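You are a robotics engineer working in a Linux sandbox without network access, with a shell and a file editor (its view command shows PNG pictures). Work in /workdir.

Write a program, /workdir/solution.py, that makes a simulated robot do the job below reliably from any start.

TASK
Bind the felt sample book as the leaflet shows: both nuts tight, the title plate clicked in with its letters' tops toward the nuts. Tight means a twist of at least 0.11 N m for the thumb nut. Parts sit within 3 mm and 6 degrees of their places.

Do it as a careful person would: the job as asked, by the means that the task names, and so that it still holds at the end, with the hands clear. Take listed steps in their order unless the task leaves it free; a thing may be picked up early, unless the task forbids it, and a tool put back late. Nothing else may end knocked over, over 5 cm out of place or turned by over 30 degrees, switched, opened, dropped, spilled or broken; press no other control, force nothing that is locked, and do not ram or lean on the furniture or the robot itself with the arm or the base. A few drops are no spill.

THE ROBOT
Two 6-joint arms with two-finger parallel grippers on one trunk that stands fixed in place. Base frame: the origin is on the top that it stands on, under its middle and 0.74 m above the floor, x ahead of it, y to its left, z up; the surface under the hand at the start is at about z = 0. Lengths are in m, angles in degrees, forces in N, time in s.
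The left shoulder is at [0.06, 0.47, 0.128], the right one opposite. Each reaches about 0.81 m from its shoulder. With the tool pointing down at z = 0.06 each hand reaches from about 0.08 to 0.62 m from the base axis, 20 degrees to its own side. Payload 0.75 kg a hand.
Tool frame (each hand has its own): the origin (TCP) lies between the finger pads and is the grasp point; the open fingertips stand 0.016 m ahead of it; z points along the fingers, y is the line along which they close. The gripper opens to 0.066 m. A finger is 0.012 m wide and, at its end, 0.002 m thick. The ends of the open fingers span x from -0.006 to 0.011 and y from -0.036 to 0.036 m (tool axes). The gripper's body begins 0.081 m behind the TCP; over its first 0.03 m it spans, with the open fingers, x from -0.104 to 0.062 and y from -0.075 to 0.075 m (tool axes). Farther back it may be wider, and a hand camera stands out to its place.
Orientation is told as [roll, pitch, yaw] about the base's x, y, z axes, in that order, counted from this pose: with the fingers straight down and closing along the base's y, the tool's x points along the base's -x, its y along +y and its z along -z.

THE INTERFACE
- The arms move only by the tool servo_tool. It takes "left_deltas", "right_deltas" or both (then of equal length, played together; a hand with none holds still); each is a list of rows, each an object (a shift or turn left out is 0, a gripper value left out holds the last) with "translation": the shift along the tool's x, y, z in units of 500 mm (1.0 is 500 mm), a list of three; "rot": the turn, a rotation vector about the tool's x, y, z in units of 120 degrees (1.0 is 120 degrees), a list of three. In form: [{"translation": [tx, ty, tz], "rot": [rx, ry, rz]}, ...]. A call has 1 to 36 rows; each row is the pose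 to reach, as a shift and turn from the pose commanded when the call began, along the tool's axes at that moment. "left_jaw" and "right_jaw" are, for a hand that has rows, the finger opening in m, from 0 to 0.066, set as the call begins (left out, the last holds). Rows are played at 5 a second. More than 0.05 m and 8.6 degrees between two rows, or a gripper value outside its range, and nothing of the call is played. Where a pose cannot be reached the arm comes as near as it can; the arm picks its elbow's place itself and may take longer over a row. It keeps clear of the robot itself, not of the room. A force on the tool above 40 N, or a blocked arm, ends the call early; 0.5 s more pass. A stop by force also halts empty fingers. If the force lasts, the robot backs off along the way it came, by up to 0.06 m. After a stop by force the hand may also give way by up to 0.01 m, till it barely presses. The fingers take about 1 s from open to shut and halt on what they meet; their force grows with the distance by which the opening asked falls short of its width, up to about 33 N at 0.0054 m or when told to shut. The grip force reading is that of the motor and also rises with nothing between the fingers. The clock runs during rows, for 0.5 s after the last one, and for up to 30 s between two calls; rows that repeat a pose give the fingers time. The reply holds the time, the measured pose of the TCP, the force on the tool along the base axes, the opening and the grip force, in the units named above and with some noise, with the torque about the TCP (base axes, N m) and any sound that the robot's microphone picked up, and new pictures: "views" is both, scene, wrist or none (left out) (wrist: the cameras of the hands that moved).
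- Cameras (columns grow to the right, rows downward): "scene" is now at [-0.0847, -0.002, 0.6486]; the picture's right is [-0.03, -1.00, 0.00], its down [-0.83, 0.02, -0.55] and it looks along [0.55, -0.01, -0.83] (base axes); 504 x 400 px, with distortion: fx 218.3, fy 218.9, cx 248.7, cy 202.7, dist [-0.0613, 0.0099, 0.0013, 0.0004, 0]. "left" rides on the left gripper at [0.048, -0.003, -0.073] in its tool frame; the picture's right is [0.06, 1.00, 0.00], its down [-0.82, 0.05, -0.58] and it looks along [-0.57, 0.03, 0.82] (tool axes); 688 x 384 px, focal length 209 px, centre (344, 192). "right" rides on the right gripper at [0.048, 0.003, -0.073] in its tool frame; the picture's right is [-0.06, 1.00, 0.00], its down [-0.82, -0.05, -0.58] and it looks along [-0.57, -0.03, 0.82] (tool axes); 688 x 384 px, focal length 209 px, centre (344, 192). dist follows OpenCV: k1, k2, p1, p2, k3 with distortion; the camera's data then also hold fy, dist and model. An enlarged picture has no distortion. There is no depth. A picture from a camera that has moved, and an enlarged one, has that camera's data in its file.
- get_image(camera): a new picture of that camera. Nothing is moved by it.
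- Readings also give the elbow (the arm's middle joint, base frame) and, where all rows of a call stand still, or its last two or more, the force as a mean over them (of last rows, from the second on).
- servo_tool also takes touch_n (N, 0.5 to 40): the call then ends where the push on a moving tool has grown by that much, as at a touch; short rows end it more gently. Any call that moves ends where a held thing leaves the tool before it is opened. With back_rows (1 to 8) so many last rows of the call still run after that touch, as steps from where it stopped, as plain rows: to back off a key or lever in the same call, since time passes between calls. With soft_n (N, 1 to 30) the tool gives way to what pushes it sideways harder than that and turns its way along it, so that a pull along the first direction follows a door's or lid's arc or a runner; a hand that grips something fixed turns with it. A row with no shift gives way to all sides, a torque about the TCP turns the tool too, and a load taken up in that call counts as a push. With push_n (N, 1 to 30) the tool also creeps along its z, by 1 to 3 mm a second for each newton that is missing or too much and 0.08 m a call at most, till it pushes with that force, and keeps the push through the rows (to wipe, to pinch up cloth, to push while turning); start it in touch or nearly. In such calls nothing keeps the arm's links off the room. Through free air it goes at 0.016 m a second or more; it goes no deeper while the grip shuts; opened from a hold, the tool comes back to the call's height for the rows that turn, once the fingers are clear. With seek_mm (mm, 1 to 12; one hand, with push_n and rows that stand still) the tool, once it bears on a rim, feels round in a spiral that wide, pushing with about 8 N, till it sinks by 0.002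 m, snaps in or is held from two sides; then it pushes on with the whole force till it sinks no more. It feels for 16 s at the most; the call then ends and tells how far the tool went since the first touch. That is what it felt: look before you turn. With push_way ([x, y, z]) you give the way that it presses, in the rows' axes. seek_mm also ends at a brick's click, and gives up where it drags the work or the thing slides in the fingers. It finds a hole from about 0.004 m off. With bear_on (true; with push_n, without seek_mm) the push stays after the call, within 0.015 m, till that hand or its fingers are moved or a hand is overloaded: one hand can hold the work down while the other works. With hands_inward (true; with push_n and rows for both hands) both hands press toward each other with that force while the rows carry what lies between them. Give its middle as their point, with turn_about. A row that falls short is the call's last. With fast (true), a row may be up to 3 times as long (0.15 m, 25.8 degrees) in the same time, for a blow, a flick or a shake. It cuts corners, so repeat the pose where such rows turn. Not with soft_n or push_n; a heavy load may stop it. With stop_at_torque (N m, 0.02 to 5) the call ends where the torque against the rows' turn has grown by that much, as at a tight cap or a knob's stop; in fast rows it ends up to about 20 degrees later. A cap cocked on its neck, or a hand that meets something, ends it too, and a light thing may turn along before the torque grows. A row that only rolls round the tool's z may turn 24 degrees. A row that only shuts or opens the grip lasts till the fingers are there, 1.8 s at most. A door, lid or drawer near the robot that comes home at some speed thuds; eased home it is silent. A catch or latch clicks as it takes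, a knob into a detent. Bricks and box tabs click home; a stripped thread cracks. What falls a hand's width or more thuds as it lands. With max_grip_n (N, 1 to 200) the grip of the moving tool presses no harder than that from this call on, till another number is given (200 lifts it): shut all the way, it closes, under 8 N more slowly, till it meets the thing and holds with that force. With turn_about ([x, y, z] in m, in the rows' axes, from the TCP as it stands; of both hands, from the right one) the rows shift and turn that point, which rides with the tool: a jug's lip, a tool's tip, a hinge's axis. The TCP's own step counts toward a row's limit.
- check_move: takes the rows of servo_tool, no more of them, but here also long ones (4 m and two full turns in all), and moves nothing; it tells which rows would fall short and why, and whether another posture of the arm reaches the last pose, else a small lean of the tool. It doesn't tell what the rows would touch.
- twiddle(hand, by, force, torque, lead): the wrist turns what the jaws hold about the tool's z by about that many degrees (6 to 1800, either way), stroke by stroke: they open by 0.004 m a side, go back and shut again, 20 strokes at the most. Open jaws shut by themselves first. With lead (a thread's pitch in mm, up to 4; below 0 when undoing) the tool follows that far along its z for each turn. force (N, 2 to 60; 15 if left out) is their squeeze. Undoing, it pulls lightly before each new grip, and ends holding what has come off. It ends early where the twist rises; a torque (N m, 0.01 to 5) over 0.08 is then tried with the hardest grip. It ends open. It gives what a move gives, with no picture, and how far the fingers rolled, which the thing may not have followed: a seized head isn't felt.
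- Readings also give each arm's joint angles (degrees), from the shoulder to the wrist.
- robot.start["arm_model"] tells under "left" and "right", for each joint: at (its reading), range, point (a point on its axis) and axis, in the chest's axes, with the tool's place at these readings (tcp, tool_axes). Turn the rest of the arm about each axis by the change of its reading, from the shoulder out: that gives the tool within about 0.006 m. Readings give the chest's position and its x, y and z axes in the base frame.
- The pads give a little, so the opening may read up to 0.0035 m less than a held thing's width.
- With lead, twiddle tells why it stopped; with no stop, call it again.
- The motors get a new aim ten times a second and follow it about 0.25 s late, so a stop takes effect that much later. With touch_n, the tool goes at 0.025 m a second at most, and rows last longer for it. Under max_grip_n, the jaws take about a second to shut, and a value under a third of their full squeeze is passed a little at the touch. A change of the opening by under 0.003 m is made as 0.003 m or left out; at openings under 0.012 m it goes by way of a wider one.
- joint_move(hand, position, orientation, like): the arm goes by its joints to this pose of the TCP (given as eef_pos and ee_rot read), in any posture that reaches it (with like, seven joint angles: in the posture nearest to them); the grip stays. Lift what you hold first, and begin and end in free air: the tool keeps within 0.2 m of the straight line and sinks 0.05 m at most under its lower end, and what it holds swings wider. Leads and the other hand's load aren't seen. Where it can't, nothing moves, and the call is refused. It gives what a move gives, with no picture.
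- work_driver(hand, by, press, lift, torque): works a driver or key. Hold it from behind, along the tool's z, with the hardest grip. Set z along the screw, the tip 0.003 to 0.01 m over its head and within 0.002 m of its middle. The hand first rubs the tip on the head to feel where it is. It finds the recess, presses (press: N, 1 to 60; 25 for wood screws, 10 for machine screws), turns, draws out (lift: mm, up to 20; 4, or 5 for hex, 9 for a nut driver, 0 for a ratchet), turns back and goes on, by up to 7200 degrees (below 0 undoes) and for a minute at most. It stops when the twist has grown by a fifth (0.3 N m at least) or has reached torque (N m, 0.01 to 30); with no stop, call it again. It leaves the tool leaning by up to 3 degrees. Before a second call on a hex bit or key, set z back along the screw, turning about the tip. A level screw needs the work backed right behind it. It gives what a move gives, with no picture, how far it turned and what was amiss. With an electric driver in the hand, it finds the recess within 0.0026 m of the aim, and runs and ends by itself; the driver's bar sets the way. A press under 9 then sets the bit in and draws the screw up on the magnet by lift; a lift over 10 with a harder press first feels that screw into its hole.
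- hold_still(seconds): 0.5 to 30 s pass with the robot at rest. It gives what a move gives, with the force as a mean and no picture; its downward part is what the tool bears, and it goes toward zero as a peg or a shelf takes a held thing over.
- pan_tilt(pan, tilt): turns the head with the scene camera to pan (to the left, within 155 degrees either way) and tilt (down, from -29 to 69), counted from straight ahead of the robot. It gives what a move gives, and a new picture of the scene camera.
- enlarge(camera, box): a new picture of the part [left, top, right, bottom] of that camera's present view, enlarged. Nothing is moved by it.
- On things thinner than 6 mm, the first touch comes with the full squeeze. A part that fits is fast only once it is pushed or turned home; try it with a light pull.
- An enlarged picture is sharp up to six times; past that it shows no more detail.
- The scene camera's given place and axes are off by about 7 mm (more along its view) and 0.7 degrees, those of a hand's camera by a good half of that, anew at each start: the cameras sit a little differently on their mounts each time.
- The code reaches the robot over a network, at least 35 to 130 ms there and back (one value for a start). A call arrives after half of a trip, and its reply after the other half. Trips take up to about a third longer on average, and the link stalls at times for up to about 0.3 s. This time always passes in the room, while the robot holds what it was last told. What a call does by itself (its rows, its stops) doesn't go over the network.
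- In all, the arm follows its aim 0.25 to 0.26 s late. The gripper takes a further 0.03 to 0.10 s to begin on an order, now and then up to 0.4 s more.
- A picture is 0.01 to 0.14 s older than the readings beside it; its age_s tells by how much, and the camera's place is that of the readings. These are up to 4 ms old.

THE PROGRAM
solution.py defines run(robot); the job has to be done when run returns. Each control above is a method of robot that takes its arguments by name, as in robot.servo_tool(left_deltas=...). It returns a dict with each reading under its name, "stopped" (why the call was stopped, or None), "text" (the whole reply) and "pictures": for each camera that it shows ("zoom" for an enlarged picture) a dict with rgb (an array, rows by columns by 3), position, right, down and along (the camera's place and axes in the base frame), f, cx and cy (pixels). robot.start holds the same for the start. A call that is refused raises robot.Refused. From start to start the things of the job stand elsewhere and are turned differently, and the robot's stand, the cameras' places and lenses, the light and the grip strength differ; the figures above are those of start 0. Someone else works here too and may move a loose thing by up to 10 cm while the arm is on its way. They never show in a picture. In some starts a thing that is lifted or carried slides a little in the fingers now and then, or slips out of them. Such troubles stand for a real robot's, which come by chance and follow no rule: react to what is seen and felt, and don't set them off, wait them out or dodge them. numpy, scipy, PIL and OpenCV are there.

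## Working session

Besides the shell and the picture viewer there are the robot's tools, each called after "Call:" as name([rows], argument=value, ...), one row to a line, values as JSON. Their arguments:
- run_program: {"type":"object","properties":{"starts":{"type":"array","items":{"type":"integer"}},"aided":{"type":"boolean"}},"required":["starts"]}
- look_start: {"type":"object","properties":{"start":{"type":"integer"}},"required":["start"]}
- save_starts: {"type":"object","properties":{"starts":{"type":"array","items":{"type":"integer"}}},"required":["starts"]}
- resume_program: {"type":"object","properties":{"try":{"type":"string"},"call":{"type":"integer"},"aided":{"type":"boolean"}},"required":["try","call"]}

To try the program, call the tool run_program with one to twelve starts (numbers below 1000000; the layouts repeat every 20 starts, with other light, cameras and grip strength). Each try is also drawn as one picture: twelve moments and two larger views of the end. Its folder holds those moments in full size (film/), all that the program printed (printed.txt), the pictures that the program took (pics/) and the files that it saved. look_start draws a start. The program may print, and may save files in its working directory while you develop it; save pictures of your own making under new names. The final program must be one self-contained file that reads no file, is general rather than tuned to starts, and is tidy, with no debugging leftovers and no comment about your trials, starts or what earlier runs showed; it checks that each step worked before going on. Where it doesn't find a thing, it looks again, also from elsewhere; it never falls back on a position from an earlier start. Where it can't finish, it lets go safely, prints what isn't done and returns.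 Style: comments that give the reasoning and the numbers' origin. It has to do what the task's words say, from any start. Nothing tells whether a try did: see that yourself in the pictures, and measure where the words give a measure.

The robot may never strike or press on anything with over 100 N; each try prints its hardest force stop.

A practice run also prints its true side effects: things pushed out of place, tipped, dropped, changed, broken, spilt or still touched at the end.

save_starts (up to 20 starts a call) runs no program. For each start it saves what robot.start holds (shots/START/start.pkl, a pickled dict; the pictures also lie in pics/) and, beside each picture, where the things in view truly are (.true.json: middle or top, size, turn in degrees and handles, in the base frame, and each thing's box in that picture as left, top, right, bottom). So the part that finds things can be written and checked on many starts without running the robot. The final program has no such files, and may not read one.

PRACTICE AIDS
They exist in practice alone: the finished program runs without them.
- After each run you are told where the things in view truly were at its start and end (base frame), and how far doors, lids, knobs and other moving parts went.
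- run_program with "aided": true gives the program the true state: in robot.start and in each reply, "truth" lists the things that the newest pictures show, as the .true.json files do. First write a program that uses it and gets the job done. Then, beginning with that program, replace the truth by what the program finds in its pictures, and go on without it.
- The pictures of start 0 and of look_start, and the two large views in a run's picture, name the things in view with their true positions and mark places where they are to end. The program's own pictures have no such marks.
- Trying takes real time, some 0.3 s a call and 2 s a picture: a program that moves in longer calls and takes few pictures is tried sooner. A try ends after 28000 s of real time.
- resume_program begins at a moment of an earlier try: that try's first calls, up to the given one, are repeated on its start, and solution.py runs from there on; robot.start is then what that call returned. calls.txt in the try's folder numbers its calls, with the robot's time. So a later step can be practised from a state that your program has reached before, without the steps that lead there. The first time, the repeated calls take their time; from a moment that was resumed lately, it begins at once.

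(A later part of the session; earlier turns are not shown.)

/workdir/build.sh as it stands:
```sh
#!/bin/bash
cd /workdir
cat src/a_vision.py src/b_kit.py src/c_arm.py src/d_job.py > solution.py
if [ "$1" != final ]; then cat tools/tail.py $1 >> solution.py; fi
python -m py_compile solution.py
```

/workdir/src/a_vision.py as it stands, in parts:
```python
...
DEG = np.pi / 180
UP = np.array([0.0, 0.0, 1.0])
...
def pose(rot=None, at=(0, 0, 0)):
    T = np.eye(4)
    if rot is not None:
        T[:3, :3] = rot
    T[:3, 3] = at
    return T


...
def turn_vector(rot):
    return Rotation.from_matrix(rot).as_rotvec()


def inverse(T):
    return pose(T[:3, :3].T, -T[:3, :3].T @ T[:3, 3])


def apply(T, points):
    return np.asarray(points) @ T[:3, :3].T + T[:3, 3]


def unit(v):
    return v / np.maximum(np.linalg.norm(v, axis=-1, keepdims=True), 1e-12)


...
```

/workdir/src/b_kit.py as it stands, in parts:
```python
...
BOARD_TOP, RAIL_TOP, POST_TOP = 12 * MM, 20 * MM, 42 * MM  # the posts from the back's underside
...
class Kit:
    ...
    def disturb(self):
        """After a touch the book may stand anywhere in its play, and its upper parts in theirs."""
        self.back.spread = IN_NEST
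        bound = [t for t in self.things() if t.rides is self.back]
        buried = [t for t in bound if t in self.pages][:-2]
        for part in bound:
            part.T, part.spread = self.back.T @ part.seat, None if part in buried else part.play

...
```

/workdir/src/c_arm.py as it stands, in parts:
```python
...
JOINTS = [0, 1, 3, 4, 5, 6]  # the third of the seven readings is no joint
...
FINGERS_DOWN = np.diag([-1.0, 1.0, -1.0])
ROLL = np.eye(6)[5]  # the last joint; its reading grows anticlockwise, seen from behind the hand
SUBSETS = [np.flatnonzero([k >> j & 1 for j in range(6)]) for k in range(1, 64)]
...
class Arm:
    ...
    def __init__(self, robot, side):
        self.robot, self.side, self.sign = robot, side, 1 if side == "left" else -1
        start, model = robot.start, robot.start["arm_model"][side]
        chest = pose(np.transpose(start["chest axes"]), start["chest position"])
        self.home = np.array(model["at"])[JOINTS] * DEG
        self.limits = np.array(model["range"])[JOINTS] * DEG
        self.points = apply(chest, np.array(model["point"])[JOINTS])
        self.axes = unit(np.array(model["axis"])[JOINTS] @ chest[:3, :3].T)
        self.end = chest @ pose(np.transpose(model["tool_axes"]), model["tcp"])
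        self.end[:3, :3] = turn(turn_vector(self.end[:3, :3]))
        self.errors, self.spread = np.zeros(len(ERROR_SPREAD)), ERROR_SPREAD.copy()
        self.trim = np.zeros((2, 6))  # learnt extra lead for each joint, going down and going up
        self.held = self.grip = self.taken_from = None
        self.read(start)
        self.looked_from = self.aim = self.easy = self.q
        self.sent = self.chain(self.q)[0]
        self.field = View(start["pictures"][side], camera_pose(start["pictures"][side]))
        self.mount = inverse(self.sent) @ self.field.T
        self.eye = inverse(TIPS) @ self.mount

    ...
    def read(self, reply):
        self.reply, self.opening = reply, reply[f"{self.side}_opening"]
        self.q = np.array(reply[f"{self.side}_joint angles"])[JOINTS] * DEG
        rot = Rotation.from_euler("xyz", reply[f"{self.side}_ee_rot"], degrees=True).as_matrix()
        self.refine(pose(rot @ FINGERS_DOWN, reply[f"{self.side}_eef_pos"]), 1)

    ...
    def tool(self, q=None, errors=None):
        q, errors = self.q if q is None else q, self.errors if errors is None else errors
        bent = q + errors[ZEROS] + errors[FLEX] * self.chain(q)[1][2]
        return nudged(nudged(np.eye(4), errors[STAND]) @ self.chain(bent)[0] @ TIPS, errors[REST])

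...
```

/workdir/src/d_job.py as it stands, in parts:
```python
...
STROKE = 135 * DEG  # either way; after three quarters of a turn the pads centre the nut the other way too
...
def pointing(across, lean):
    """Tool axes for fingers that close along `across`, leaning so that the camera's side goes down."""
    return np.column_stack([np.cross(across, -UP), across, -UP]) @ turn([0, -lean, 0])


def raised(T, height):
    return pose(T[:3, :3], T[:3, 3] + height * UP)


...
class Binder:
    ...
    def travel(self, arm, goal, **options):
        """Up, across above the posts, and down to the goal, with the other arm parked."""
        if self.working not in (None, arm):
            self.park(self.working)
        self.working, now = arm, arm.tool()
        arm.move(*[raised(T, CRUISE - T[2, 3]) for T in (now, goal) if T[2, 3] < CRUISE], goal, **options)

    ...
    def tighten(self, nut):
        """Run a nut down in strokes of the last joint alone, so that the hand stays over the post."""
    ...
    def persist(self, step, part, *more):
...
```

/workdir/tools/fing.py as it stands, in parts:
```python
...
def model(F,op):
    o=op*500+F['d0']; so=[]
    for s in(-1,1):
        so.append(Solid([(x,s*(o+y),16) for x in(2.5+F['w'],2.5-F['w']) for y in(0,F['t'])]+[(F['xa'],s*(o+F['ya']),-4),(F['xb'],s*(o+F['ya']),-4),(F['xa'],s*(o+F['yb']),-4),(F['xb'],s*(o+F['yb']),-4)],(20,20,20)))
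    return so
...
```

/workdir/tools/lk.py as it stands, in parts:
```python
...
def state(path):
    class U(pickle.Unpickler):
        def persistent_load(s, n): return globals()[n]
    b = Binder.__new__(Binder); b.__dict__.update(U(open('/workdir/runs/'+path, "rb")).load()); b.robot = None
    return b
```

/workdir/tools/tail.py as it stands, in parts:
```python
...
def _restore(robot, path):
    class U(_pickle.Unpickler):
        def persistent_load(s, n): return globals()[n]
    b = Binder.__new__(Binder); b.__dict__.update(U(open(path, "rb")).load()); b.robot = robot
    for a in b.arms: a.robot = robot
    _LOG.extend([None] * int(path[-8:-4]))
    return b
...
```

```bash
cd /workdir && python - <<'E'
exec(open('/workdir/tools/lk.py').read())
b=state('028_start0/state0500.pkl'); arm=b.arms[1]; nut=b.kit.nuts[1]
for a in b.arms: print(turn_vector((inverse(a.tool())@a.tool(a.q+ROLL*0.1))[:3,:3]))
post = apply(b.kit.back.T, np.r_[nut.seat[:2, 3], POST_TOP - 0.0055])
q = arm.solve(pose(pointing(unit(np.cross(UP, post - arm.points[0])), 0), post), arm.easy); q[5]=STROKE
goal=raised(arm.tool(q),0.022)
so=arm.solve
def solve(g,q):
    r=so(g,q); print(g[:3,3], q/DEG, None if r is None else r/DEG); return r
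arm.solve=solve; arm.follow=lambda *a,**k:0
b.working=arm
b.travel(arm,goal)
E
```

```text
[-0.  -0.  -0.1]
[ 0.  -0.   0.1]
[ 0.33 -0.06  0.07] [ 69.73 -27.48 128.05   0.35  76.44 -21.47] [ 58.66  29.57  73.22   0.46  74.18 135.  ]
[ 0.15 -0.27  0.15] [ 69.73 -27.48 128.05   0.35  76.44 -21.47] [ 68.85 -25.36 127.02   0.35  75.34 -29.23]
[ 0.15 -0.26  0.14] [ 68.85 -25.36 127.02   0.35  75.34 -29.23] [ 68.04 -23.24 125.92   0.35  74.32 -36.91]
[ 0.16 -0.26  0.14] [ 68.04 -23.24 125.92   0.35  74.32 -36.91] [ 67.3  -21.14 124.75   0.35  73.38 -44.52]
[ 0.17 -0.25  0.14] [ 67.3  -21.14 124.75   0.35  73.38 -44.52] [ 66.62 -19.04 123.52   0.35  72.51 -52.08]
[ 0.17 -0.24  0.14] [ 66.62 -19.04 123.52   0.35  72.51 -52.08] [ 65.99 -16.96 122.22   0.35  71.73 -59.58]
[ 0.18 -0.23  0.13] [ 65.99 -16.96 122.22   0.35  71.73 -59.58] [ 65.41 -14.9  120.86   0.35  71.02 -67.03]
[ 0.19 -0.22  0.13] [ 65.41 -14.9  120.86   0.35  71.02 -67.03] [ 64.86 -12.84 119.43   0.35  70.39 -74.45]
[ 0.19 -0.22  0.13] [ 64.86 -12.84 119.43   0.35  70.39 -74.45] [ 64.36 -10.8  117.94   0.35  69.83 -81.82]
[ 0.2  -0.21  0.13] [ 64.36 -10.8  117.94   0.35  69.83 -81.82] [ 63.89  -8.78 116.39   0.36  69.36 -89.17]
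[ 0.21 -0.2   0.12] [ 63.89  -8.78 116.39   0.36  69.36 -89.17] [ 63.45  -6.77 114.78   0.36  68.95 -96.48]
[ 0.21 -0.19  0.12] [ 63.45  -6.77 114.78   0.36  68.95 -96.48] [  63.04   -4.76  113.1     0.36   68.62 -103.77]
[ 0.22 -0.19  0.12] [  63.04   -4.76  113.1     0.36   68.62 -103.77] [  62.65   -2.77  111.36    0.37   68.37 -111.03]
[ 0.23 -0.18  0.11] [  62.65   -2.77  111.36    0.37   68.37 -111.03] [  62.29   -0.79  109.56    0.37   68.18 -118.26]
[ 0.23 -0.17  0.11] [  62.29   -0.79  109.56    0.37   68.18 -118.26] [  61.95    1.18  107.7     0.38   68.07 -125.48]
[ 0.24 -0.16  0.11] [  61.95    1.18  107.7     0.38   68.07 -125.48] [  61.63    3.15  105.77    0.38   68.03 -132.68]
[ 0.25 -0.15  0.11] [  61.63    3.15  105.77    0.38   68.03 -132.68] [  61.32    5.11  103.77    0.39   68.06 -139.86]
[ 0.25 -0.15  0.1 ] [  61.32    5.11  103.77    0.39   68.06 -139.86] [  61.03    7.08  101.71    0.4    68.16 -147.02]
[ 0.26 -0.14  0.1 ] [  61.03    7.08  101.71    0.4    68.16 -147.02] [  60.76    9.04   99.58    0.4    68.33 -154.17]
[ 0.27 -0.13  0.1 ] [  60.76    9.04   99.58    0.4    68.33 -154.17] [  60.5    11.01   97.37    0.41   68.57 -161.3 ]
[ 0.27 -0.12  0.1 ] [  60.5    11.01   97.37    0.41   68.57 -161.3 ] [  60.25   12.98   95.08    0.42   68.88 -168.42]
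[ 0.28 -0.11  0.09] [  60.25   12.98   95.08    0.42   68.88 -168.42] NoneTraceback (most recent call last):
  File "<stdin>", line 12, in <module>
  File "<string>", line 1069, in travel
  File "<string>", line 901, in move
  File "<string>", line 887, in joints
Setback: the right arm cannot reach [ 0.28 -0.11  0.09]
```

```bash
cd /workdir && python - <<'E'
s=open('src/c_arm.py').read()
s=s.replace('''        self.home = np.array(model["at"])[JOINTS] * DEG
        self.limits = np.array(model["range"])[JOINTS] * DEG
        self.points = apply(chest, np.array(model["point"])[JOINTS])
        self.axes = unit(np.array(model["axis"])[JOINTS] @ chest[:3, :3].T)
''','''        self.mirror = np.where(ROLL, -np.sign(np.dot(model["axis"][-1], model["tool_axes"][2])), 1)
        self.home = np.array(model["at"])[JOINTS] * DEG * self.mirror
        self.limits = np.sort(np.array(model["range"])[JOINTS] * DEG * self.mirror[:, None])
        self.points = apply(chest, np.array(model["point"])[JOINTS])
        self.axes = unit(np.array(model["axis"])[JOINTS] @ chest[:3, :3].T) * self.mirror[:, None]
''')
s=s.replace('''joint angles"])[JOINTS] * DEG
''','''joint angles"])[JOINTS] * DEG * self.mirror
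''')
s=s.replace("# the last joint; its reading grows anticlockwise, seen from behind the hand","# the last joint, here counted anticlockwise as seen from behind either hand")
open('src/c_arm.py','w').write(s)
E
cat > /tmp/x6.py <<'E'
def _run(robot):
    binder = _restore(robot, "/workdir/runs/028_start0/state0500.pkl")
    L, R = binder.arms; L.mirror = np.ones(6); m = R.mirror = 1 - 2 * ROLL
    for n in "home q aim easy looked_from".split(): setattr(R, n, getattr(R, n) * m)
    R.axes = R.axes * m[:, None]; R.errors[11] *= -1; R.spread[11] *= -1; R.spread[:, 11] *= -1
    kit = binder.kit; kit.disturb()
    for nut in kit.nuts[1:]:
        binder.tighten(nut)
        binder.checkpoint("nut tight")
    binder.tighten(kit.nuts[0])
    binder.checkpoint("again")
    binder.persist(binder.add_plate, kit.plate)
    binder.checkpoint("plate")
E
./build.sh /tmp/x6.py
```

```text
(no output)
```

Call:
resume_program(try="028_start0", call=500)

```text
start 0: the program ran to its end; ended at 906 s after 212 calls; force stops 0; side effects: none; picture: runs/030_start0/film.png
truly, at the start (base frame, m): green sample leaf middle [0.275, 0.164, 0.022], turned -90.0 degrees; spacer strip middle [0.275, 0.325, 0.022], turned -90.0 degrees; blue sample leaf middle [0.455, -0.186, 0.022], turned -90.0 degrees; spacer strip middle [0.365, 0.325, 0.022], turned -90.0 degrees; red sample leaf middle [0.455, 0.164, 0.022], turned -90.0 degrees; spacer strip middle [0.455, 0.325, 0.022], turned -90.0 degrees; yellow sample leaf middle [0.275, -0.186, 0.022], turned -90.0 degrees; spacer strip middle [0.275, -0.345, 0.022], turned -90.0 degrees; pink sample leaf middle [0.365, 0.164, 0.022], turned -90.0 degrees; spacer strip middle [0.365, -0.345, 0.022], turned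 -90.0 degrees; front cover middle [0.365, -0.181, 0.023], turned -90.0 degrees; thumb nut middle [0.43, 0.059, 0.019], turned 75.0 degrees; thumb nut middle [0.388, 0.02, 0.019], turned -176.0 degrees; title plate middle [0.465, -0.01, 0.023], turned -90.0 degrees; back cover middle [0.305, -0.01, 0.033], turned -90.0 degrees; sample book kit board middle [0.365, -0.01, 0.01], turned -90.0 degrees
truly, at the end (base frame, m): green sample leaf middle [0.305, -0.011, 0.019], turned -90.0 degrees; blue sample leaf middle [0.305, -0.011, 0.024], turned -90.0 degrees; yellow sample leaf middle [0.305, -0.01, 0.034], turned -90.0 degrees; pink sample leaf middle [0.305, -0.01, 0.039], turned -90.0 degrees; front cover middle [0.306, -0.005, 0.044], turned -90.0 degrees; thumb nut middle [0.323, 0.031, 0.051], turned -6.0 degrees; thumb nut middle [0.323, -0.049, 0.051], turned 174.0 degrees; title plate middle [0.296, -0.005, 0.049], turned -91.0 degrees; back cover middle [0.305, -0.009, 0.033], turned -90.0 degrees; sample book kit board middle [0.365, -0.01, 0.01], turned -90.0 degrees; leaflet middle [0.625, -0.039, 0.133], turned -90.0 degrees
.36 -0.75 -0.47] 0.0167 [ 0.04  0.04 -0.   -0.    0.    0.04  0.02  0.02  0.03]
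  look 7 call 594 right blur 0.4 met 0.77 of 435 back cover:31/47 thumb nut:25/50 thumb nut:21/35
   stroke nut -8.5 miss [0.08 0.54 0.  ] 0.0167 [ 0.08 -0.01  0.02  0.06  0.05 -0.01  0.06  0.05 -0.05  0.06]
  look 8 call 608 right blur 0.4 met 0.82 of 368 back cover:34/47 thumb nut:13/43 thumb nut:22/33
   stroke nut -9.1 miss [-0.25  0.29  0.21] 0.0167 [-0.03 -0.02  0.06  0.05  0.   -0.03  0.06  0.01  0.16]
  look 9 call 621 right blur 0.4 met 0.81 of 375 back cover:28/46 thumb nut:16/42 thumb nut:23/35
   stroke nut -9.6 miss [-0.15 -1.14  0.01] 0.0167 [0.23 0.18]
  look 10 call 627 right blur 1.1 met 0.84 of 352 back cover:33/40 thumb nut:17/31 thumb nut:26/28
CHECKPOINT 627 nut tight
  look 11 call 630 left blur 1.5 met 0.97 of 344 back cover:0/0 thumb nut:18/24 thumb nut:0/0
   dry [-0.29 -2.21  0.2 ] 0.010436421764128234
  look 12 call 640 left blur 0.8 met 0.96 of 342 back cover:0/0 thumb nut:18/25 thumb nut:0/0
   dry [-1.36  2.45 -4.04] 0.0011462678837243065
  look 13 call 649 left blur 0.5 met 0.95 of 332 back cover:0/0 thumb nut:16/25 thumb nut:0/0
   dry [-0.35  2.41 -1.19] -0.0006357106449713552
  look 14 call 658 left blur 0.5 met 0.95 of 333 back cover:0/0 thumb nut:19/29 thumb nut:0/0
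   stroke nut -10.4 miss [ 0.97 -0.32  1.37] 0.0158 [0.24 0.11 0.07 0.34 0.38]
  look 15 call 667 left blur 1.4 met 0.83 of 403 back cover:0/40 thumb nut:13/22 thumb nut:16/29
CHECKPOINT 667 again
  look 16 call 670 right blur 1.6 met 0.94 of 227 back cover:0/0 thumb nut:0/0 thumb nut:0/0
  shut 0.0187 [  -0.25    2.43    5.62 1000.  ]
  look 17 call 681 right blur 1.5 met 0.91 of 374 back cover:0/0 title plate:44/45 thumb nut:0/0 thumb nut:28/47
   back moved [ 0.1   0.12 -0.02 -0.   -0.    0.02] grip [-0.14  0.27 -0.64 -0.28  0.46  0.15]
   beside [-0.15 -0.79 18.74 -0.59  0.28 -0.17] [1.1, 1.6, 0.3]
   aligned [ 0.82 -0.15  5.51  0.   -0.25 -0.06] [1.2, 1.6, -0.6]
   engaged [-0.18 -0.49  0.69 -0.37  0.16  0.1 ] [0.2, 0.4, -0.3]
  look 18 call 709 right blur 0.8 met 0.79 of 397 back cover:0/0 title plate:34/47 thumb nut:0/0 thumb nut:34/62
   back moved [ 0.23  0.52 -0.02 -0.02 -0.01  0.34] grip [-0.73 -0.2   0.5   0.    0.11 -0.1 ]
   seen [ 0.2   0.26  0.25 -0.49  0.12 -0.19] [0.2, 0.4, -0.3]
  look 19 call 712 right blur 0.9 met 0.96 of 487 back cover:0/0 thumb nut:2/2 thumb nut:29/47
  lies True 0.86 [-0.16  0.21  0.84  0.02 -0.1  -0.17]
CHECKPOINT 712 plate
real 353 cpu 9
```

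```bash
cd /workdir && cat runs/030_start0/printed.txt | cut -c1-200 | head -34
```

```text
  look 0 call 503 right blur 1.8 met 0.89 of 445 back cover:33/39 thumb nut:15/34 thumb nut:23/28
   dry [-0.83  0.38 -0.6 ] 0.00027102446058186103
  look 1 call 513 right blur 0.8 met 0.84 of 370 back cover:30/44 thumb nut:15/42 thumb nut:25/37
   stroke nut -4.8 miss [ 0.4  -0.53  0.39] 0.0158 [ 0.05  0.01  0.01 -0.02  0.02  0.02  0.03  0.05  0.05]
  look 2 call 526 right blur 0.5 met 0.82 of 372 back cover:29/44 thumb nut:15/43 thumb nut:25/34
   stroke nut -5.3 miss [-0.63 -0.54  0.11] 0.0157 [-0.02  0.04  0.05  0.02  0.06  0.01  0.    0.02  0.01]
  look 3 call 539 right blur 0.4 met 0.84 of 380 back cover:28/49 thumb nut:21/42 thumb nut:25/36
   stroke nut -5.9 miss [-0.51 -0.18 -0.85] 0.0157 [ 0.01 -0.01  0.01  0.03  0.    0.01 -0.    0.08  0.02  0.03]
  look 4 call 553 right blur 0.4 met 0.78 of 442 back cover:27/51 thumb nut:24/44 thumb nut:23/35
   stroke nut -6.6 miss [ 0.47 -0.21 -0.55] 0.0158 [ 0.01  0.06  0.04  0.01 -0.01  0.02  0.03  0.03  0.01]
  look 5 call 566 right blur 0.4 met 0.82 of 373 back cover:31/45 thumb nut:14/42 thumb nut:25/36
   stroke nut -7.3 miss [-0.36  0.79 -0.39] 0.0158 [0.07 0.02 0.02 0.01 0.08 0.01 0.04 0.03 0.   0.04 0.01]
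  look 6 call 581 right blur 0.4 met 0.73 of 430 back cover:32/45 thumb nut:15/44 thumb nut:24/35
   stroke nut -8.0 miss [ 0.36 -0.75 -0.47] 0.0167 [ 0.04  0.04 -0.   -0.    0.    0.04  0.02  0.02  0.03]
  look 7 call 594 right blur 0.4 met 0.77 of 435 back cover:31/47 thumb nut:25/50 thumb nut:21/35
   stroke nut -8.5 miss [0.08 0.54 0.  ] 0.0167 [ 0.08 -0.01  0.02  0.06  0.05 -0.01  0.06  0.05 -0.05  0.06]
  look 8 call 608 right blur 0.4 met 0.82 of 368 back cover:34/47 thumb nut:13/43 thumb nut:22/33
   stroke nut -9.1 miss [-0.25  0.29  0.21] 0.0167 [-0.03 -0.02  0.06  0.05  0.   -0.03  0.06  0.01  0.16]
  look 9 call 621 right blur 0.4 met 0.81 of 375 back cover:28/46 thumb nut:16/42 thumb nut:23/35
   stroke nut -9.6 miss [-0.15 -1.14  0.01] 0.0167 [0.23 0.18]
  look 10 call 627 right blur 1.1 met 0.84 of 352 back cover:33/40 thumb nut:17/31 thumb nut:26/28
CHECKPOINT 627 nut tight
  look 11 call 630 left blur 1.5 met 0.97 of 344 back cover:0/0 thumb nut:18/24 thumb nut:0/0
   dry [-0.29 -2.21  0.2 ] 0.010436421764128234
  look 12 call 640 left blur 0.8 met 0.96 of 342 back cover:0/0 thumb nut:18/25 thumb nut:0/0
   dry [-1.36  2.45 -4.04] 0.0011462678837243065
  look 13 call 649 left blur 0.5 met 0.95 of 332 back cover:0/0 thumb nut:16/25 thumb nut:0/0
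   dry [-0.35  2.41 -1.19] -0.0006357106449713552
  look 14 call 658 left blur 0.5 met 0.95 of 333 back cover:0/0 thumb nut:19/29 thumb nut:0/0
   stroke nut -10.4 miss [ 0.97 -0.32  1.37] 0.0158 [0.24 0.11 0.07 0.34 0.38]
  look 15 call 667 left blur 1.4 met 0.83 of 403 back cover:0/40 thumb nut:13/22 thumb nut:16/29
CHECKPOINT 667 again
  look 16 call 670 right blur 1.6 met 0.94 of 227 back cover:0/0 thumb nut:0/0 thumb nut:0/0
  shut 0.0187 [  -0.25    2.43    5.62 1000.  ]
```

```bash
cd /workdir; ls; ls runs; wc -l src/*.py tools/*.py; cat build.sh; cat src/a_vision.py
```

```text
__pycache__
build.sh
pics
runs
shots
solution.py
src
start0
tools
002_start0
003_start0
004_start0
005_start10
005_start4
005_start9
006_start0
007_start0
008_start0
009_start0
010_start0
011_start0
012_start0
013_start0
014_start0
015_start0
016_start0
017_start0
018_start0
019_start10
019_start4
020_start0
021_start0
022_start0
023_start0
024_start0
025_start0
026_start0
027_start0
028_start0
029_start0
030_start0
   507 src/a_vision.py
   168 src/b_kit.py
   265 src/c_arm.py
   504 src/d_job.py
   301 tools/a_vision_old.py
    81 tools/ba.py
    30 tools/dev.py
    57 tools/fing.py
    79 tools/geom0.py
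    27 tools/kin0.py
    52 tools/lk.py
    15 tools/mont.py
    19 tools/plot.py
     8 tools/rect.py
    19 tools/t1.py
    13 tools/t10.py
     8 tools/t11.py
    34 tools/t12.py
    15 tools/t13.py
    15 tools/t2.py
    29 tools/t3.py
    12 tools/t4.py
    22 tools/t5.py
    13 tools/t6.py
    14 tools/t7.py
    11 tools/t8.py
     7 tools/t9.py
    65 tools/tail.py
  2390 total
#!/bin/bash
cd /workdir
cat src/a_vision.py src/b_kit.py src/c_arm.py src/d_job.py > solution.py
if [ "$1" != final ]; then cat tools/tail.py $1 >> solution.py; fi
python -m py_compile solution.py
import cv2
import numpy as np
from scipy.linalg import block_diag
from scipy.ndimage import gaussian_filter1d
from scipy.spatial import ConvexHull
from scipy.spatial.transform import Rotation

MM = 0.001
DEG = np.pi / 180
UP = np.array([0.0, 0.0, 1.0])
CAMERA = "camera"


# ---------------------------------------------------------------- poses

def pose(rot=None, at=(0, 0, 0)):
    T = np.eye(4)
    if rot is not None:
        T[:3, :3] = rot
    T[:3, 3] = at
    return T


def turn(vector):
    return Rotation.from_rotvec(vector).as_matrix()


def turn_vector(rot):
    return Rotation.from_matrix(rot).as_rotvec()


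def inverse(T):
    return pose(T[:3, :3].T, -T[:3, :3].T @ T[:3, 3])


def apply(T, points):
    return np.asarray(points) @ T[:3, :3].T + T[:3, 3]


def unit(v):
    return v / np.maximum(np.linalg.norm(v, axis=-1, keepdims=True), 1e-12)


def nudged(T, step):
    """T shifted by step[:3] and turned by step[3:] about its own origin (outer axes)."""
    return pose(turn(step[3:]) @ T[:3, :3], T[:3, 3] + step[:3])


def gap(goal, now):
    """The step for which nudged(now, step) is goal."""
    return np.r_[goal[:3, 3] - now[:3, 3], turn_vector(goal[:3, :3] @ now[:3, :3].T)]


# ---------------------------------------------------------------- shapes

class Solid:
    """A convex piece of one colour, in mm; colour None only hides what is behind it.

    A flat piece may have upright holes, each given as (x, y, radius).
    """

    def __init__(self, corners, colour, edges=True, holes=()):
        self.corners = np.array(corners, float) * MM
        self.colour = None if colour is None else np.array(colour, float)
        self.holes = np.array(holes, float) * MM
        hull = ConvexHull(self.corners)
        self.planes, face = np.unique(hull.equations.round(7), axis=0, return_inverse=True)
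        face = face.ravel()
        found = []  # each edge: its two corners and the two faces that meet in it
        for i, (triangle, neighbours) in enumerate(zip(hull.simplices, hull.neighbors)):
            for k, j in enumerate(neighbours):
                if edges and colour is not None and face[i] < face[j]:
                    found.append([*np.delete(triangle, k), face[i], face[j]])
        self.edges = np.array(found, int).reshape(-1, 4)


def ring(x, y, z, radius, sides):
    angles = np.arange(sides) * 2 * np.pi / sides
    return np.c_[x + radius * np.cos(angles), y + radius * np.sin(angles), np.full(sides, z)]


def box(xs, ys, zs, colour, **more):
    return Solid([(x, y, z) for x in xs for y in ys for z in zs], colour, **more)


def drum(x, y, profile, colour, sides=16, **more):
    """An upright round piece; profile lists (radius, height)."""
    return Solid(np.vstack([ring(x, y, z, r, sides) for r, z in profile]), colour, **more)


def spread_of(shift, turning):
    """Covariance of a step, from standard deviations in mm and degrees (one each, or three)."""
    return np.diag(np.r_[np.broadcast_to(shift, 3) * MM, np.broadcast_to(turning, 3) * DEG] ** 2)


def turned_spread(spread, rot):
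    both = block_diag(rot, rot)
    return both @ spread @ both.T


def at_least(spread, least):
    """The spread, widened wherever it is narrower than a diagonal one."""
    scale = np.sqrt(np.outer(np.diag(least), np.diag(least)))
    values, vectors = np.linalg.eigh(spread / scale)
    return (vectors * np.maximum(values, 1)) @ vectors.T * scale


class Thing:
    """Solids at a pose T that is known within `spread`.

    A thing that rides on another, or on the CAMERA, goes with it, and its spread counts from there.
    """

    def __init__(self, name, solids, T, spread=None, rides=None):
        self.name, self.solids, self.T, self.spread, self.rides = name, solids, T, spread, rides

    def shape(self):
        return np.vstack([solid.corners for solid in self.solids])

    def corners(self):
        return apply(self.T, self.shape())


# ---------------------------------------------------------------- pictures

OPPONENTS = np.array([[1, -1, 0], [0.55, 0.55, -1.1]], np.float32)


def tones(rgb):
    """Log brightness and two hue ratios. A shadow changes the first and leaves the others."""
    light = rgb.mean(-1, keepdims=True) + 20
    return np.concatenate([np.log(light), rgb @ OPPONENTS.T / light], -1)


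class View:
    """A picture, its lens, and T, where the camera is believed to be (x right, y down)."""

    def __init__(self, picture, T):
        rgb = np.ascontiguousarray(picture["rgb"])
        self.f, self.centre = picture["f"], np.array([picture["cx"], picture["cy"]]) - 0.5
        if "dist" in picture:
            K = np.array([[self.f, 0, self.centre[0]], [0, picture["fy"], self.centre[1]], [0, 0, 1]])
            plain = np.array([[self.f, 0, self.centre[0]], [0, self.f, self.centre[1]], [0, 0, 1]])
            rgb = cv2.undistort(rgb, K, np.array(picture["dist"], float), None, plain)
        self.rgb, self.T = rgb.astype(np.float32), T
        self.size = np.array(rgb.shape[1::-1])
        self.blurred = {}

    def tones(self, scale):
        if scale not in self.blurred:
            self.blurred[scale] = tones(cv2.GaussianBlur(self.rgb, (0, 0), 0.7 * scale))
        return self.blurred[scale]

    def project(self, points):
        local = apply(inverse(self.T), points)
        return local[..., :2] / np.maximum(local[..., 2:], 1e-6) * self.f + self.centre

    def rays(self, pixels):
        flat = (np.asarray(pixels, float) - self.centre) / self.f
        return np.concatenate([flat, np.ones_like(flat[..., :1])], -1) @ self.T[:3, :3].T

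    def on_level(self, pixels, z):
        rays = self.rays(pixels)
        return self.T[:3, 3] + rays * (z - self.T[2, 3]) / rays[..., 2:]

    def blur(self, thing):
        """By how many pixels a thing's edges may be off."""
        size = np.linalg.norm(thing.corners() - thing.T[:3, 3], axis=1).mean()
        variance = np.linalg.eigvalsh(thing.spread[:3, :3] + thing.spread[3:, 3:] * size ** 2)[-1]
        return self.f * np.sqrt(variance) / np.linalg.norm(thing.T[:3, 3] - self.T[:3, 3])

    def holds(self, pixels, margin=0):
        return np.all((pixels >= margin) & (pixels <= self.size - 1 - margin), axis=-1)


def camera_pose(picture):
    axes = np.column_stack([picture["right"], picture["down"], picture["along"]])
    return pose(Rotation.from_matrix(axes).as_matrix(), picture["position"])


def sample(image, pixels):
    flat = np.asarray(pixels, np.float32).reshape(-1, 2)
    rows = -(-len(flat) // 1000)
    padded = np.zeros((rows * 1000, 2), np.float32)
    padded[:len(flat)] = flat
    out = cv2.remap(image, padded.reshape(rows, 1000, 2), None, cv2.INTER_LINEAR,
                    borderMode=cv2.BORDER_REPLICATE)
    return out.reshape(rows * 1000, -1)[:len(flat)].reshape(*np.shape(pixels)[:-1], -1)


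def render(view, things, pixels):
    """Colour, depth and index of the thing that the model shows at these pixels.

    The colour is NaN where it is unknown: on the robot and beyond the model.
    """
    shape = pixels.shape[:-1]
    pixels = pixels.reshape(-1, 2)
    rays = view.rays(pixels)
    depth = np.full(len(rays), np.inf)
    colour = np.full((len(rays), 3), np.nan)
    owner = np.full(len(rays), -1)
    u, v = pixels.T.copy()
    for index, thing in enumerate(things):
        to_camera = inverse(view.T) @ thing.T
        eye = apply(inverse(thing.T), view.T[:3, 3])
        for solid in thing.solids:
            local = apply(to_camera, solid.corners)
            if local[:, 2].max() < 0.005:
                continue
            flat = local[:, :2] / np.maximum(local[:, 2:], 1e-4) * view.f + view.centre
            low, high = flat.min(0), flat.max(0)
            near = np.flatnonzero((u >= low[0]) & (u <= high[0]) & (v >= low[1]) & (v <= high[1]))
            if not len(near):
                continue
            normals = solid.planes[:, :3] @ thing.T[:3, :3].T
            slope = rays[near] @ normals.T
            with np.errstate(divide="ignore", invalid="ignore"):
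                t = -(solid.planes[:, :3] @ eye + solid.planes[:, 3]) / slope
            entries = np.where(slope < 0, t, -np.inf)
            face = entries.argmax(1)
            enter = entries.max(1)
            leave = np.where(slope > 0, t, np.inf).min(1)
            hit = (enter < leave) & (enter > 0) & (enter < depth[near])
            # Light comes from above: upright faces show about two thirds as bright.
            shade = 0.65 + 0.35 * np.clip(normals[face, 2], 0, 1)
            for x, y, radius in solid.holes:
                way = (rays[near] @ thing.T[:3, :3])[:, :2]
                enters, leaves = (np.linalg.norm(eye[:2] + way * d[:, None] - [x, y], axis=1) < radius
                                  for d in (enter, leave))
                hit &= ~(enters & leaves)
                shade[enters], enter[enters] = 0.4, leave[enters]
            near = near[hit]
            depth[near], owner[near] = enter[hit], index
            colour[near] = np.nan if solid.colour is None else shade[hit, None] * solid.colour
    return colour.reshape(*shape, 3), depth.reshape(shape), owner.reshape(shape)


def outline(view, thing, spacing):
    """Points on the outlines of a thing's solids, their edges' directions (its own axes), and weights."""
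    eye = apply(inverse(thing.T), view.T[:3, 3])
    starts, ends, tags = [], [], []
    for number, solid in enumerate(thing.solids):
        facing = solid.planes[:, :3] @ eye + solid.planes[:, 3] > 0
        edges = solid.edges[facing[solid.edges[:, 2]] != facing[solid.edges[:, 3]]]
        starts.append(solid.corners[edges[:, 0]])
        ends.append(solid.corners[edges[:, 1]])
        tags.append(np.c_[np.full(len(edges), number), edges[:, :2]])
    starts, ends, tags = np.concatenate(starts), np.concatenate(ends), np.concatenate(tags)
    # Cut every edge into 1 mm bits, then keep one bit for each `spacing` pixels.
    counts = np.ceil(np.linalg.norm(ends - starts, axis=1) / MM).astype(int)
    edge = np.repeat(np.arange(len(counts)), counts)
    share = (np.arange(len(edge)) - np.repeat(np.cumsum(counts) - counts, counts) + 0.5) / counts[edge]
    bit = (ends - starts)[edge] / counts[edge, None]
    points = starts[edge] + share[:, None] * (ends - starts)[edge]
    pixels = view.project(apply(thing.T, points))
    length = np.linalg.norm(view.project(apply(thing.T, points + bit)) - pixels, axis=1)
    length = np.where(view.holds(pixels, 2), np.minimum(length, spacing), 0)
    keep = np.diff(np.floor(np.cumsum(length) / spacing), prepend=0) > 0
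    return points[keep], unit(bit[keep]), np.c_[tags[edge], share][keep]


class Edges:
    """The model's edges, looked for in a picture.

    Across each edge the model's colour profile is slid along the picture's, so that
    neighbouring edges and side faces are allowed for. Steps are scale / 2 pixels, and
    score holds the correlation for up to reach * scale pixels either way.
    """

    def __init__(self, view, things, wanted, scale, reach):
        self.view, self.step, self.slide = view, scale / 2, int(2 * reach)
        parts = [(things[i].T, i, *outline(view, things[i], 3.5 + 1.5 * scale)) for i in wanted]
        index = np.concatenate([np.full(len(p), i) for _, i, p, _, _ in parts])
        tags = np.concatenate([p for _, _, _, _, p in parts])
        world = np.concatenate([apply(T, p) for T, _, p, _, _ in parts])
        ahead = np.concatenate([apply(T, p + d * 1e-4) for T, _, p, d, _ in parts])
        pixels = view.project(world)
        tangent = unit(view.project(ahead) - pixels)
        normal = tangent[:, ::-1] * [1, -1]

        def across(steps, sideways=0.0):
            return (pixels + sideways * tangent)[:, None] + steps[:, None] * normal[:, None]

        half = 8
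        steps = (np.arange(-half, half) + 0.5) * self.step
        # The two profiles beside a point differ at corners, where an edge has no one normal.
        colour = render(view, things, np.stack([across(steps, -1.2), across(steps, 1.2)]))[0]
        depth = render(view, things, across(np.array([-0.02, 0.02])))[1].min(1)
        model = tones(colour.mean(0))
        jump = model[:, half] - model[:, half - 1]
        use = (np.isfinite(model).all((1, 2)) & view.holds(across(steps[[0, -1]])).all(1)
               & (depth > apply(inverse(view.T), world)[:, 2] - 0.7 * MM)
               & (np.abs(colour[0] - colour[1]).max(2).mean(1) < 6)
               & (np.linalg.norm(jump, axis=1) > 0.12))
        pixels, tangent, normal, jump = pixels[use], tangent[use], normal[use], jump[use]
        self.index, self.points, self.tags = index[use], world[use], tags[use]
        self.pixels, self.normal = pixels, normal
        self.score = np.zeros((len(pixels), 2 * self.slide + 1))
        if not len(pixels):
            return
        # Where the hue changes, brightness gets little say, as shadows lie beside most parts.
        say = np.ones_like(jump)[:, None]
        say[:, 0, 0] = np.clip(1.1 - 3 * np.linalg.norm(jump[:, 1:], axis=1), 0.3, 1)
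        model = tones(gaussian_filter1d(colour.mean(0)[use], 1.9, axis=1, mode="nearest"))
        model = np.diff(model, axis=1) * say
        steps = (np.arange(-half - self.slide, half + self.slide) + 0.5) * self.step
        seen = np.mean([sample(view.tones(scale), across(steps, s)) for s in (-1.5, 0, 1.5)], axis=0)
        window = np.hanning(2 * half + 1)[1:-1]
        seen = np.lib.stride_tricks.sliding_window_view(np.diff(seen, axis=1) * say, len(window), axis=1)
        power = np.einsum("nwc,nwc,w->n", model, model, window)[:, None]
        # The added power keeps faint grain from correlating as well as a real edge.
        self.score = np.einsum("nscw,nwc,w->ns", seen, model, window) / np.sqrt(
            power * (np.einsum("nscw,nscw,w->ns", seen, seen, window) + 0.04 * power))

    def slopes(self, about):
        """How far each edge moves across itself (pixels) for a step of its thing about a point."""
        local = apply(inverse(self.view.T), self.points)
        flat = local[:, :2] / local[:, 2:]
        shift = np.c_[self.normal, -np.sum(self.normal * flat, axis=1)] * self.view.f / local[:, 2:]
        shift = shift @ self.view.T[:3, :3].T
        return np.c_[shift, np.cross(self.points - about, shift)]

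    def vote(self, slopes, mean, spread):
        """The step, from a normal prior, that most edges agree with (cross-entropy search)."""
        random = np.random.default_rng(0)
        gain = np.pad(np.clip(self.score - 0.5, 0, None), ((0, 0), (1, 1)))
        rows = np.arange(len(gain))
        stiffness = np.linalg.inv(spread)
        best, cloud = mean[None], spread
        for count in (1500, 500, 500, 300, 300, 300):
            tries = best[random.integers(len(best), size=count)]
            tries = np.vstack([best, tries + random.standard_normal((count, 6)) @ np.linalg.cholesky(cloud).T])
            columns = np.rint(tries @ slopes.T / self.step).astype(int) + self.slide + 1
            worth = gain[rows, columns.clip(0, gain.shape[1] - 1)].sum(1)
            worth -= 0.5 * np.einsum("ni,ij,nj->n", tries - mean, stiffness, tries - mean)
            best = tries[np.argsort(-worth)[:25]]
            cloud = 0.4 * np.cov(best.T) + 0.1 * cloud
        return best[0]

    def peaks(self, expected):
        """Each edge's offset (pixels) and correlation at its best peak near the expected offset."""
        offsets = np.arange(-self.slide, self.slide + 1) * self.step
        near = self.score - ((offsets - expected[:, None]) / (12 * self.step)) ** 2
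        inner = self.score[:, 1:-1]
        summit = (inner >= self.score[:, :-2]) & (inner >= self.score[:, 2:])
        best = np.where(summit, near[:, 1:-1], -9).argmax(1) + 1
        rows = np.arange(len(best))
        before, peak, after = (self.score[rows, best + k] for k in (-1, 0, 1))
        fine = np.clip(0.5 * (after - before) / np.maximum(2 * peak - before - after, 1e-6), -1, 1)
        return offsets[best] + fine * self.step, np.where(summit[rows, best - 1], peak, 0)


def fit(view, things, free, levels, camera=None, marks=()):
    """Move the free things, and the camera if its spread is given, onto the picture's edges.

    marks are things that stay put and tell where the camera is. levels lists (scale, reach)
    from coarse to fine. Returns the last edges, with how well each was met, and the
    covariance that is left (the camera's block first).
    """
    blocks = ([] if camera is None else [view]) + free
    stiffness = np.linalg.inv(block_diag(*[camera if b is view else b.spread for b in blocks]))
    believed = [b.T.copy() for b in blocks]
    riders = [[t for t in things if t.rides == (CAMERA if b is view else b)] for b in blocks]
    # A step of the camera moves all that does not ride on it, the other way.
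    sways = np.array([[(t is b or t in own) - (b is view) for t in things] for b, own in zip(blocks, riders)])
    wanted = [i for i, t in enumerate(things) if t in free or t in marks or t.rides in free and t.spread is not None]
    for scale, reach in levels:
        edges = Edges(view, things, wanted, scale, reach)
        slopes = np.hstack([edges.slopes(b.T[:3, 3]) * sway[edges.index, None] for b, sway in zip(blocks, sways)])
        mean = np.concatenate([gap(T, b.T) for T, b in zip(believed, blocks)])
        wide = len(blocks) == 1 and reach > 4
        step = edges.vote(slopes, mean, np.linalg.inv(stiffness)) if wide else 0 * mean
        for k in range(8):
            if k % 3 == 0:
                offsets, peak = edges.peaks(slopes @ step)
            miss = offsets - slopes @ step
            noise = scale * max(0.4, 0.7 ** k * reach / 4)
            # Neighbouring points share their errors, so four of them count as one.
            weight = np.clip((peak - 0.55) / 0.25, 0, 1) / (1 + (miss / noise / 2) ** 2) ** 2 / noise ** 2 / 4
            information = slopes.T @ (slopes * weight[:, None]) + stiffness
            step = np.linalg.solve(information, slopes.T @ (weight * offsets) + stiffness @ mean)
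        before = [b.T for b in blocks]
        for b, own in zip(blocks, step.reshape(-1, 6)):
            b.T = nudged(b.T, own)
        for b, T, own in zip(blocks, before, riders):
            carry = b.T @ inverse(T)
            believed = [carry @ was if other in own else was for was, other in zip(believed, blocks)]
            for thing in own:
                thing.T = carry @ thing.T
    edges.miss, edges.peak, edges.offsets = offsets - slopes @ step, peak, offsets
    edges.met = (peak > 0.7) & (np.abs(edges.miss) < 1.2 * scale)
    return edges, np.linalg.inv(information)


def coarse_levels(blur):
    """The levels that catch edges lying off by a standard deviation of `blur` pixels."""
    scale = np.clip(blur / 4, 1, 6)
    return [] if blur < 2 else [(scale, 10)] + [(scale / 2, 4)] * int(scale > 2)


def level_pose(at, yaw=0.0):
    return pose(turn(UP * yaw), at)


def from_above(centre, pixel, side):
    """An empty, square view straight down on a point from far up, x to the right."""
    return View({"rgb": np.zeros((side, side, 3)), "f": 5 / pixel, "cx": side / 2, "cy": side / 2},
                pose(np.diag([1.0, -1.0, -1.0]), centre + 5 * UP))


def all_pixels(view):
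    return np.stack(np.meshgrid(*map(np.arange, view.size)), -1).astype(float)


def unlike(seen, colour):
    """How badly tones match a colour, up to 9. Brightness counts least, as shadows change it."""
    return np.minimum(np.sum(((seen - tones(colour)) / [0.35, 0.13, 0.2]) ** 2, axis=-1), 9)


def true_tones(view, things, pixels):
    """The picture's tones at these pixels, with its exposure and colour cast taken out."""
    grid = all_pixels(view)[::8, ::8]
    ratio = render(view, things, grid)[0] / (sample(view.rgb, grid) + 1)
    known = np.isfinite(ratio[..., 0])
    return tones((sample(view.rgb, pixels) + 1) * (np.median(ratio[known], axis=0) if known.any() else 1))


def presence(view, things, thing):
    """The share of a thing's visible face that looks more like it than like what lies behind it."""
    flat = view.project(thing.corners())
    pixels = np.stack(np.meshgrid(*np.linspace(flat.min(0), flat.max(0), 60).T), -1).reshape(-1, 2)
    pixels = pixels[view.holds(pixels)]
    own, _, owner = render(view, things, pixels)
    behind = render(view, [t for t in things if t is not thing], pixels)[0]
    telling = (owner == things.index(thing)) & (unlike(tones(own), behind) > 2)
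    if telling.sum() < 30:
        return 0.0
    seen = true_tones(view, things, pixels[telling])
    return np.mean(unlike(seen, own[telling]) < unlike(seen, behind[telling]))


def likely_places(view, others, part, near, allowed):
    """Where the part, laid flat, would explain the picture better than the other things do.

    Gives up to three (point that its middle is seen against, yaw), the best first.
    """
    pixel = 1.5 * MM
    ground = from_above(near, pixel, 340)
    points = ground.on_level(all_pixels(ground), near[2])
    pixels = view.project(points)
    expected = render(view, others, pixels)[0]
    usable = view.holds(pixels) & np.isfinite(expected[..., 0]) & allowed(points)
    seen = true_tones(view, others, pixels)
    misfit = np.nan_to_num(unlike(seen, expected))
    sketch = from_above(part.middle, pixel, 101)
    pattern = render(sketch, [Thing("", part.solids, np.eye(4))], all_pixels(sketch))[0]
    colours = np.unique([solid.colour for solid in part.solids], axis=0)
    gains = [((misfit - unlike(seen, colour)) * usable).astype(np.float32) for colour in colours]
    masks = [np.isclose(pattern, colour, atol=1).all(-1).astype(np.float32) for colour in colours]
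    yaws = np.arange(0, 360, part.yaw_step)
    scores = np.array([sum(cv2.filter2D(gain, -1, cv2.warpAffine(mask, turning, mask.shape))
                           for gain, mask in zip(gains, masks))
                       for turning in (cv2.getRotationMatrix2D(tuple(sketch.centre), yaw, 1) for yaw in yaws.tolist())])
    best, found = scores.max(0) / np.sum(masks) * allowed(points), []
    while len(found) < 3 and best.max() > 1.2:
        row, column = np.unravel_index(best.argmax(), best.shape)
        found.append((points[row, column], yaws[scores[:, row, column].argmax()] * DEG, best.max()))
        best[np.linalg.norm(points - points[row, column], axis=-1) < 0.8 * part.width] = 0
    return found


def ways_to_lie(view, others, part, place, yaw):
    """The poses in which the part could rest where it is seen, each as (worth, pose, spread)."""
    own = part.shape() - part.middle
    footprint = view.project(place + own @ turn(UP * yaw).T)
    behind = view.T[2, 3] + view.rays(footprint)[:, 2] * render(view, others, footprint)[1]
    floors = np.unique(np.percentile(np.clip(behind, 0, 0.05), [10, 90], method="nearest").round(3))
    ways = []
    for tilt, spread in part.postures:
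        rot = turn(UP * yaw) @ turn(tilt)
        for floor in floors:
            at = view.on_level(view.project(place), floor - (own @ rot[2]).min())
            ways.append((0, pose(rot, at - rot @ part.middle), spread))
    return ways


def weigh(view, others, part, ways):
    """Fit each way to a picture. Edges that are met add to its worth and missed ones take from it."""
    weighed = []
    for worth, T, spread in ways:
        trial = Thing(part.name, part.solids, T, spread)
        edges, after = fit(view, others + [trial], [trial], coarse_levels(view.blur(trial)) + [(1.5, 3), (1, 3)])
        # The next picture's camera is itself some millimetres off.
        weighed.append((worth + 2 * edges.met.sum() - len(edges.met), trial.T,
                        np.diag(np.minimum(np.diag(spread), np.diag(after + spread_of(2, 3))))))
    weighed.sort(key=lambda way: -way[0])
    return [way for way in weighed if way[0] > weighed[0][0] - 25]


def clearance(one, other):
    """A lower bound for the distance between two things, from their solids' face planes."""
    def gaps(thing, facing):
        corners = apply(inverse(thing.T) @ facing.T, facing.shape())
        firsts = np.cumsum([0] + [len(solid.corners) for solid in facing.solids[:-1]])
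        return np.array([np.minimum.reduceat(corners @ solid.planes[:, :3].T + solid.planes[:, 3], firsts).max(1)
                         for solid in thing.solids])
    return np.maximum(gaps(one, other), gaps(other, one).T).min()
```

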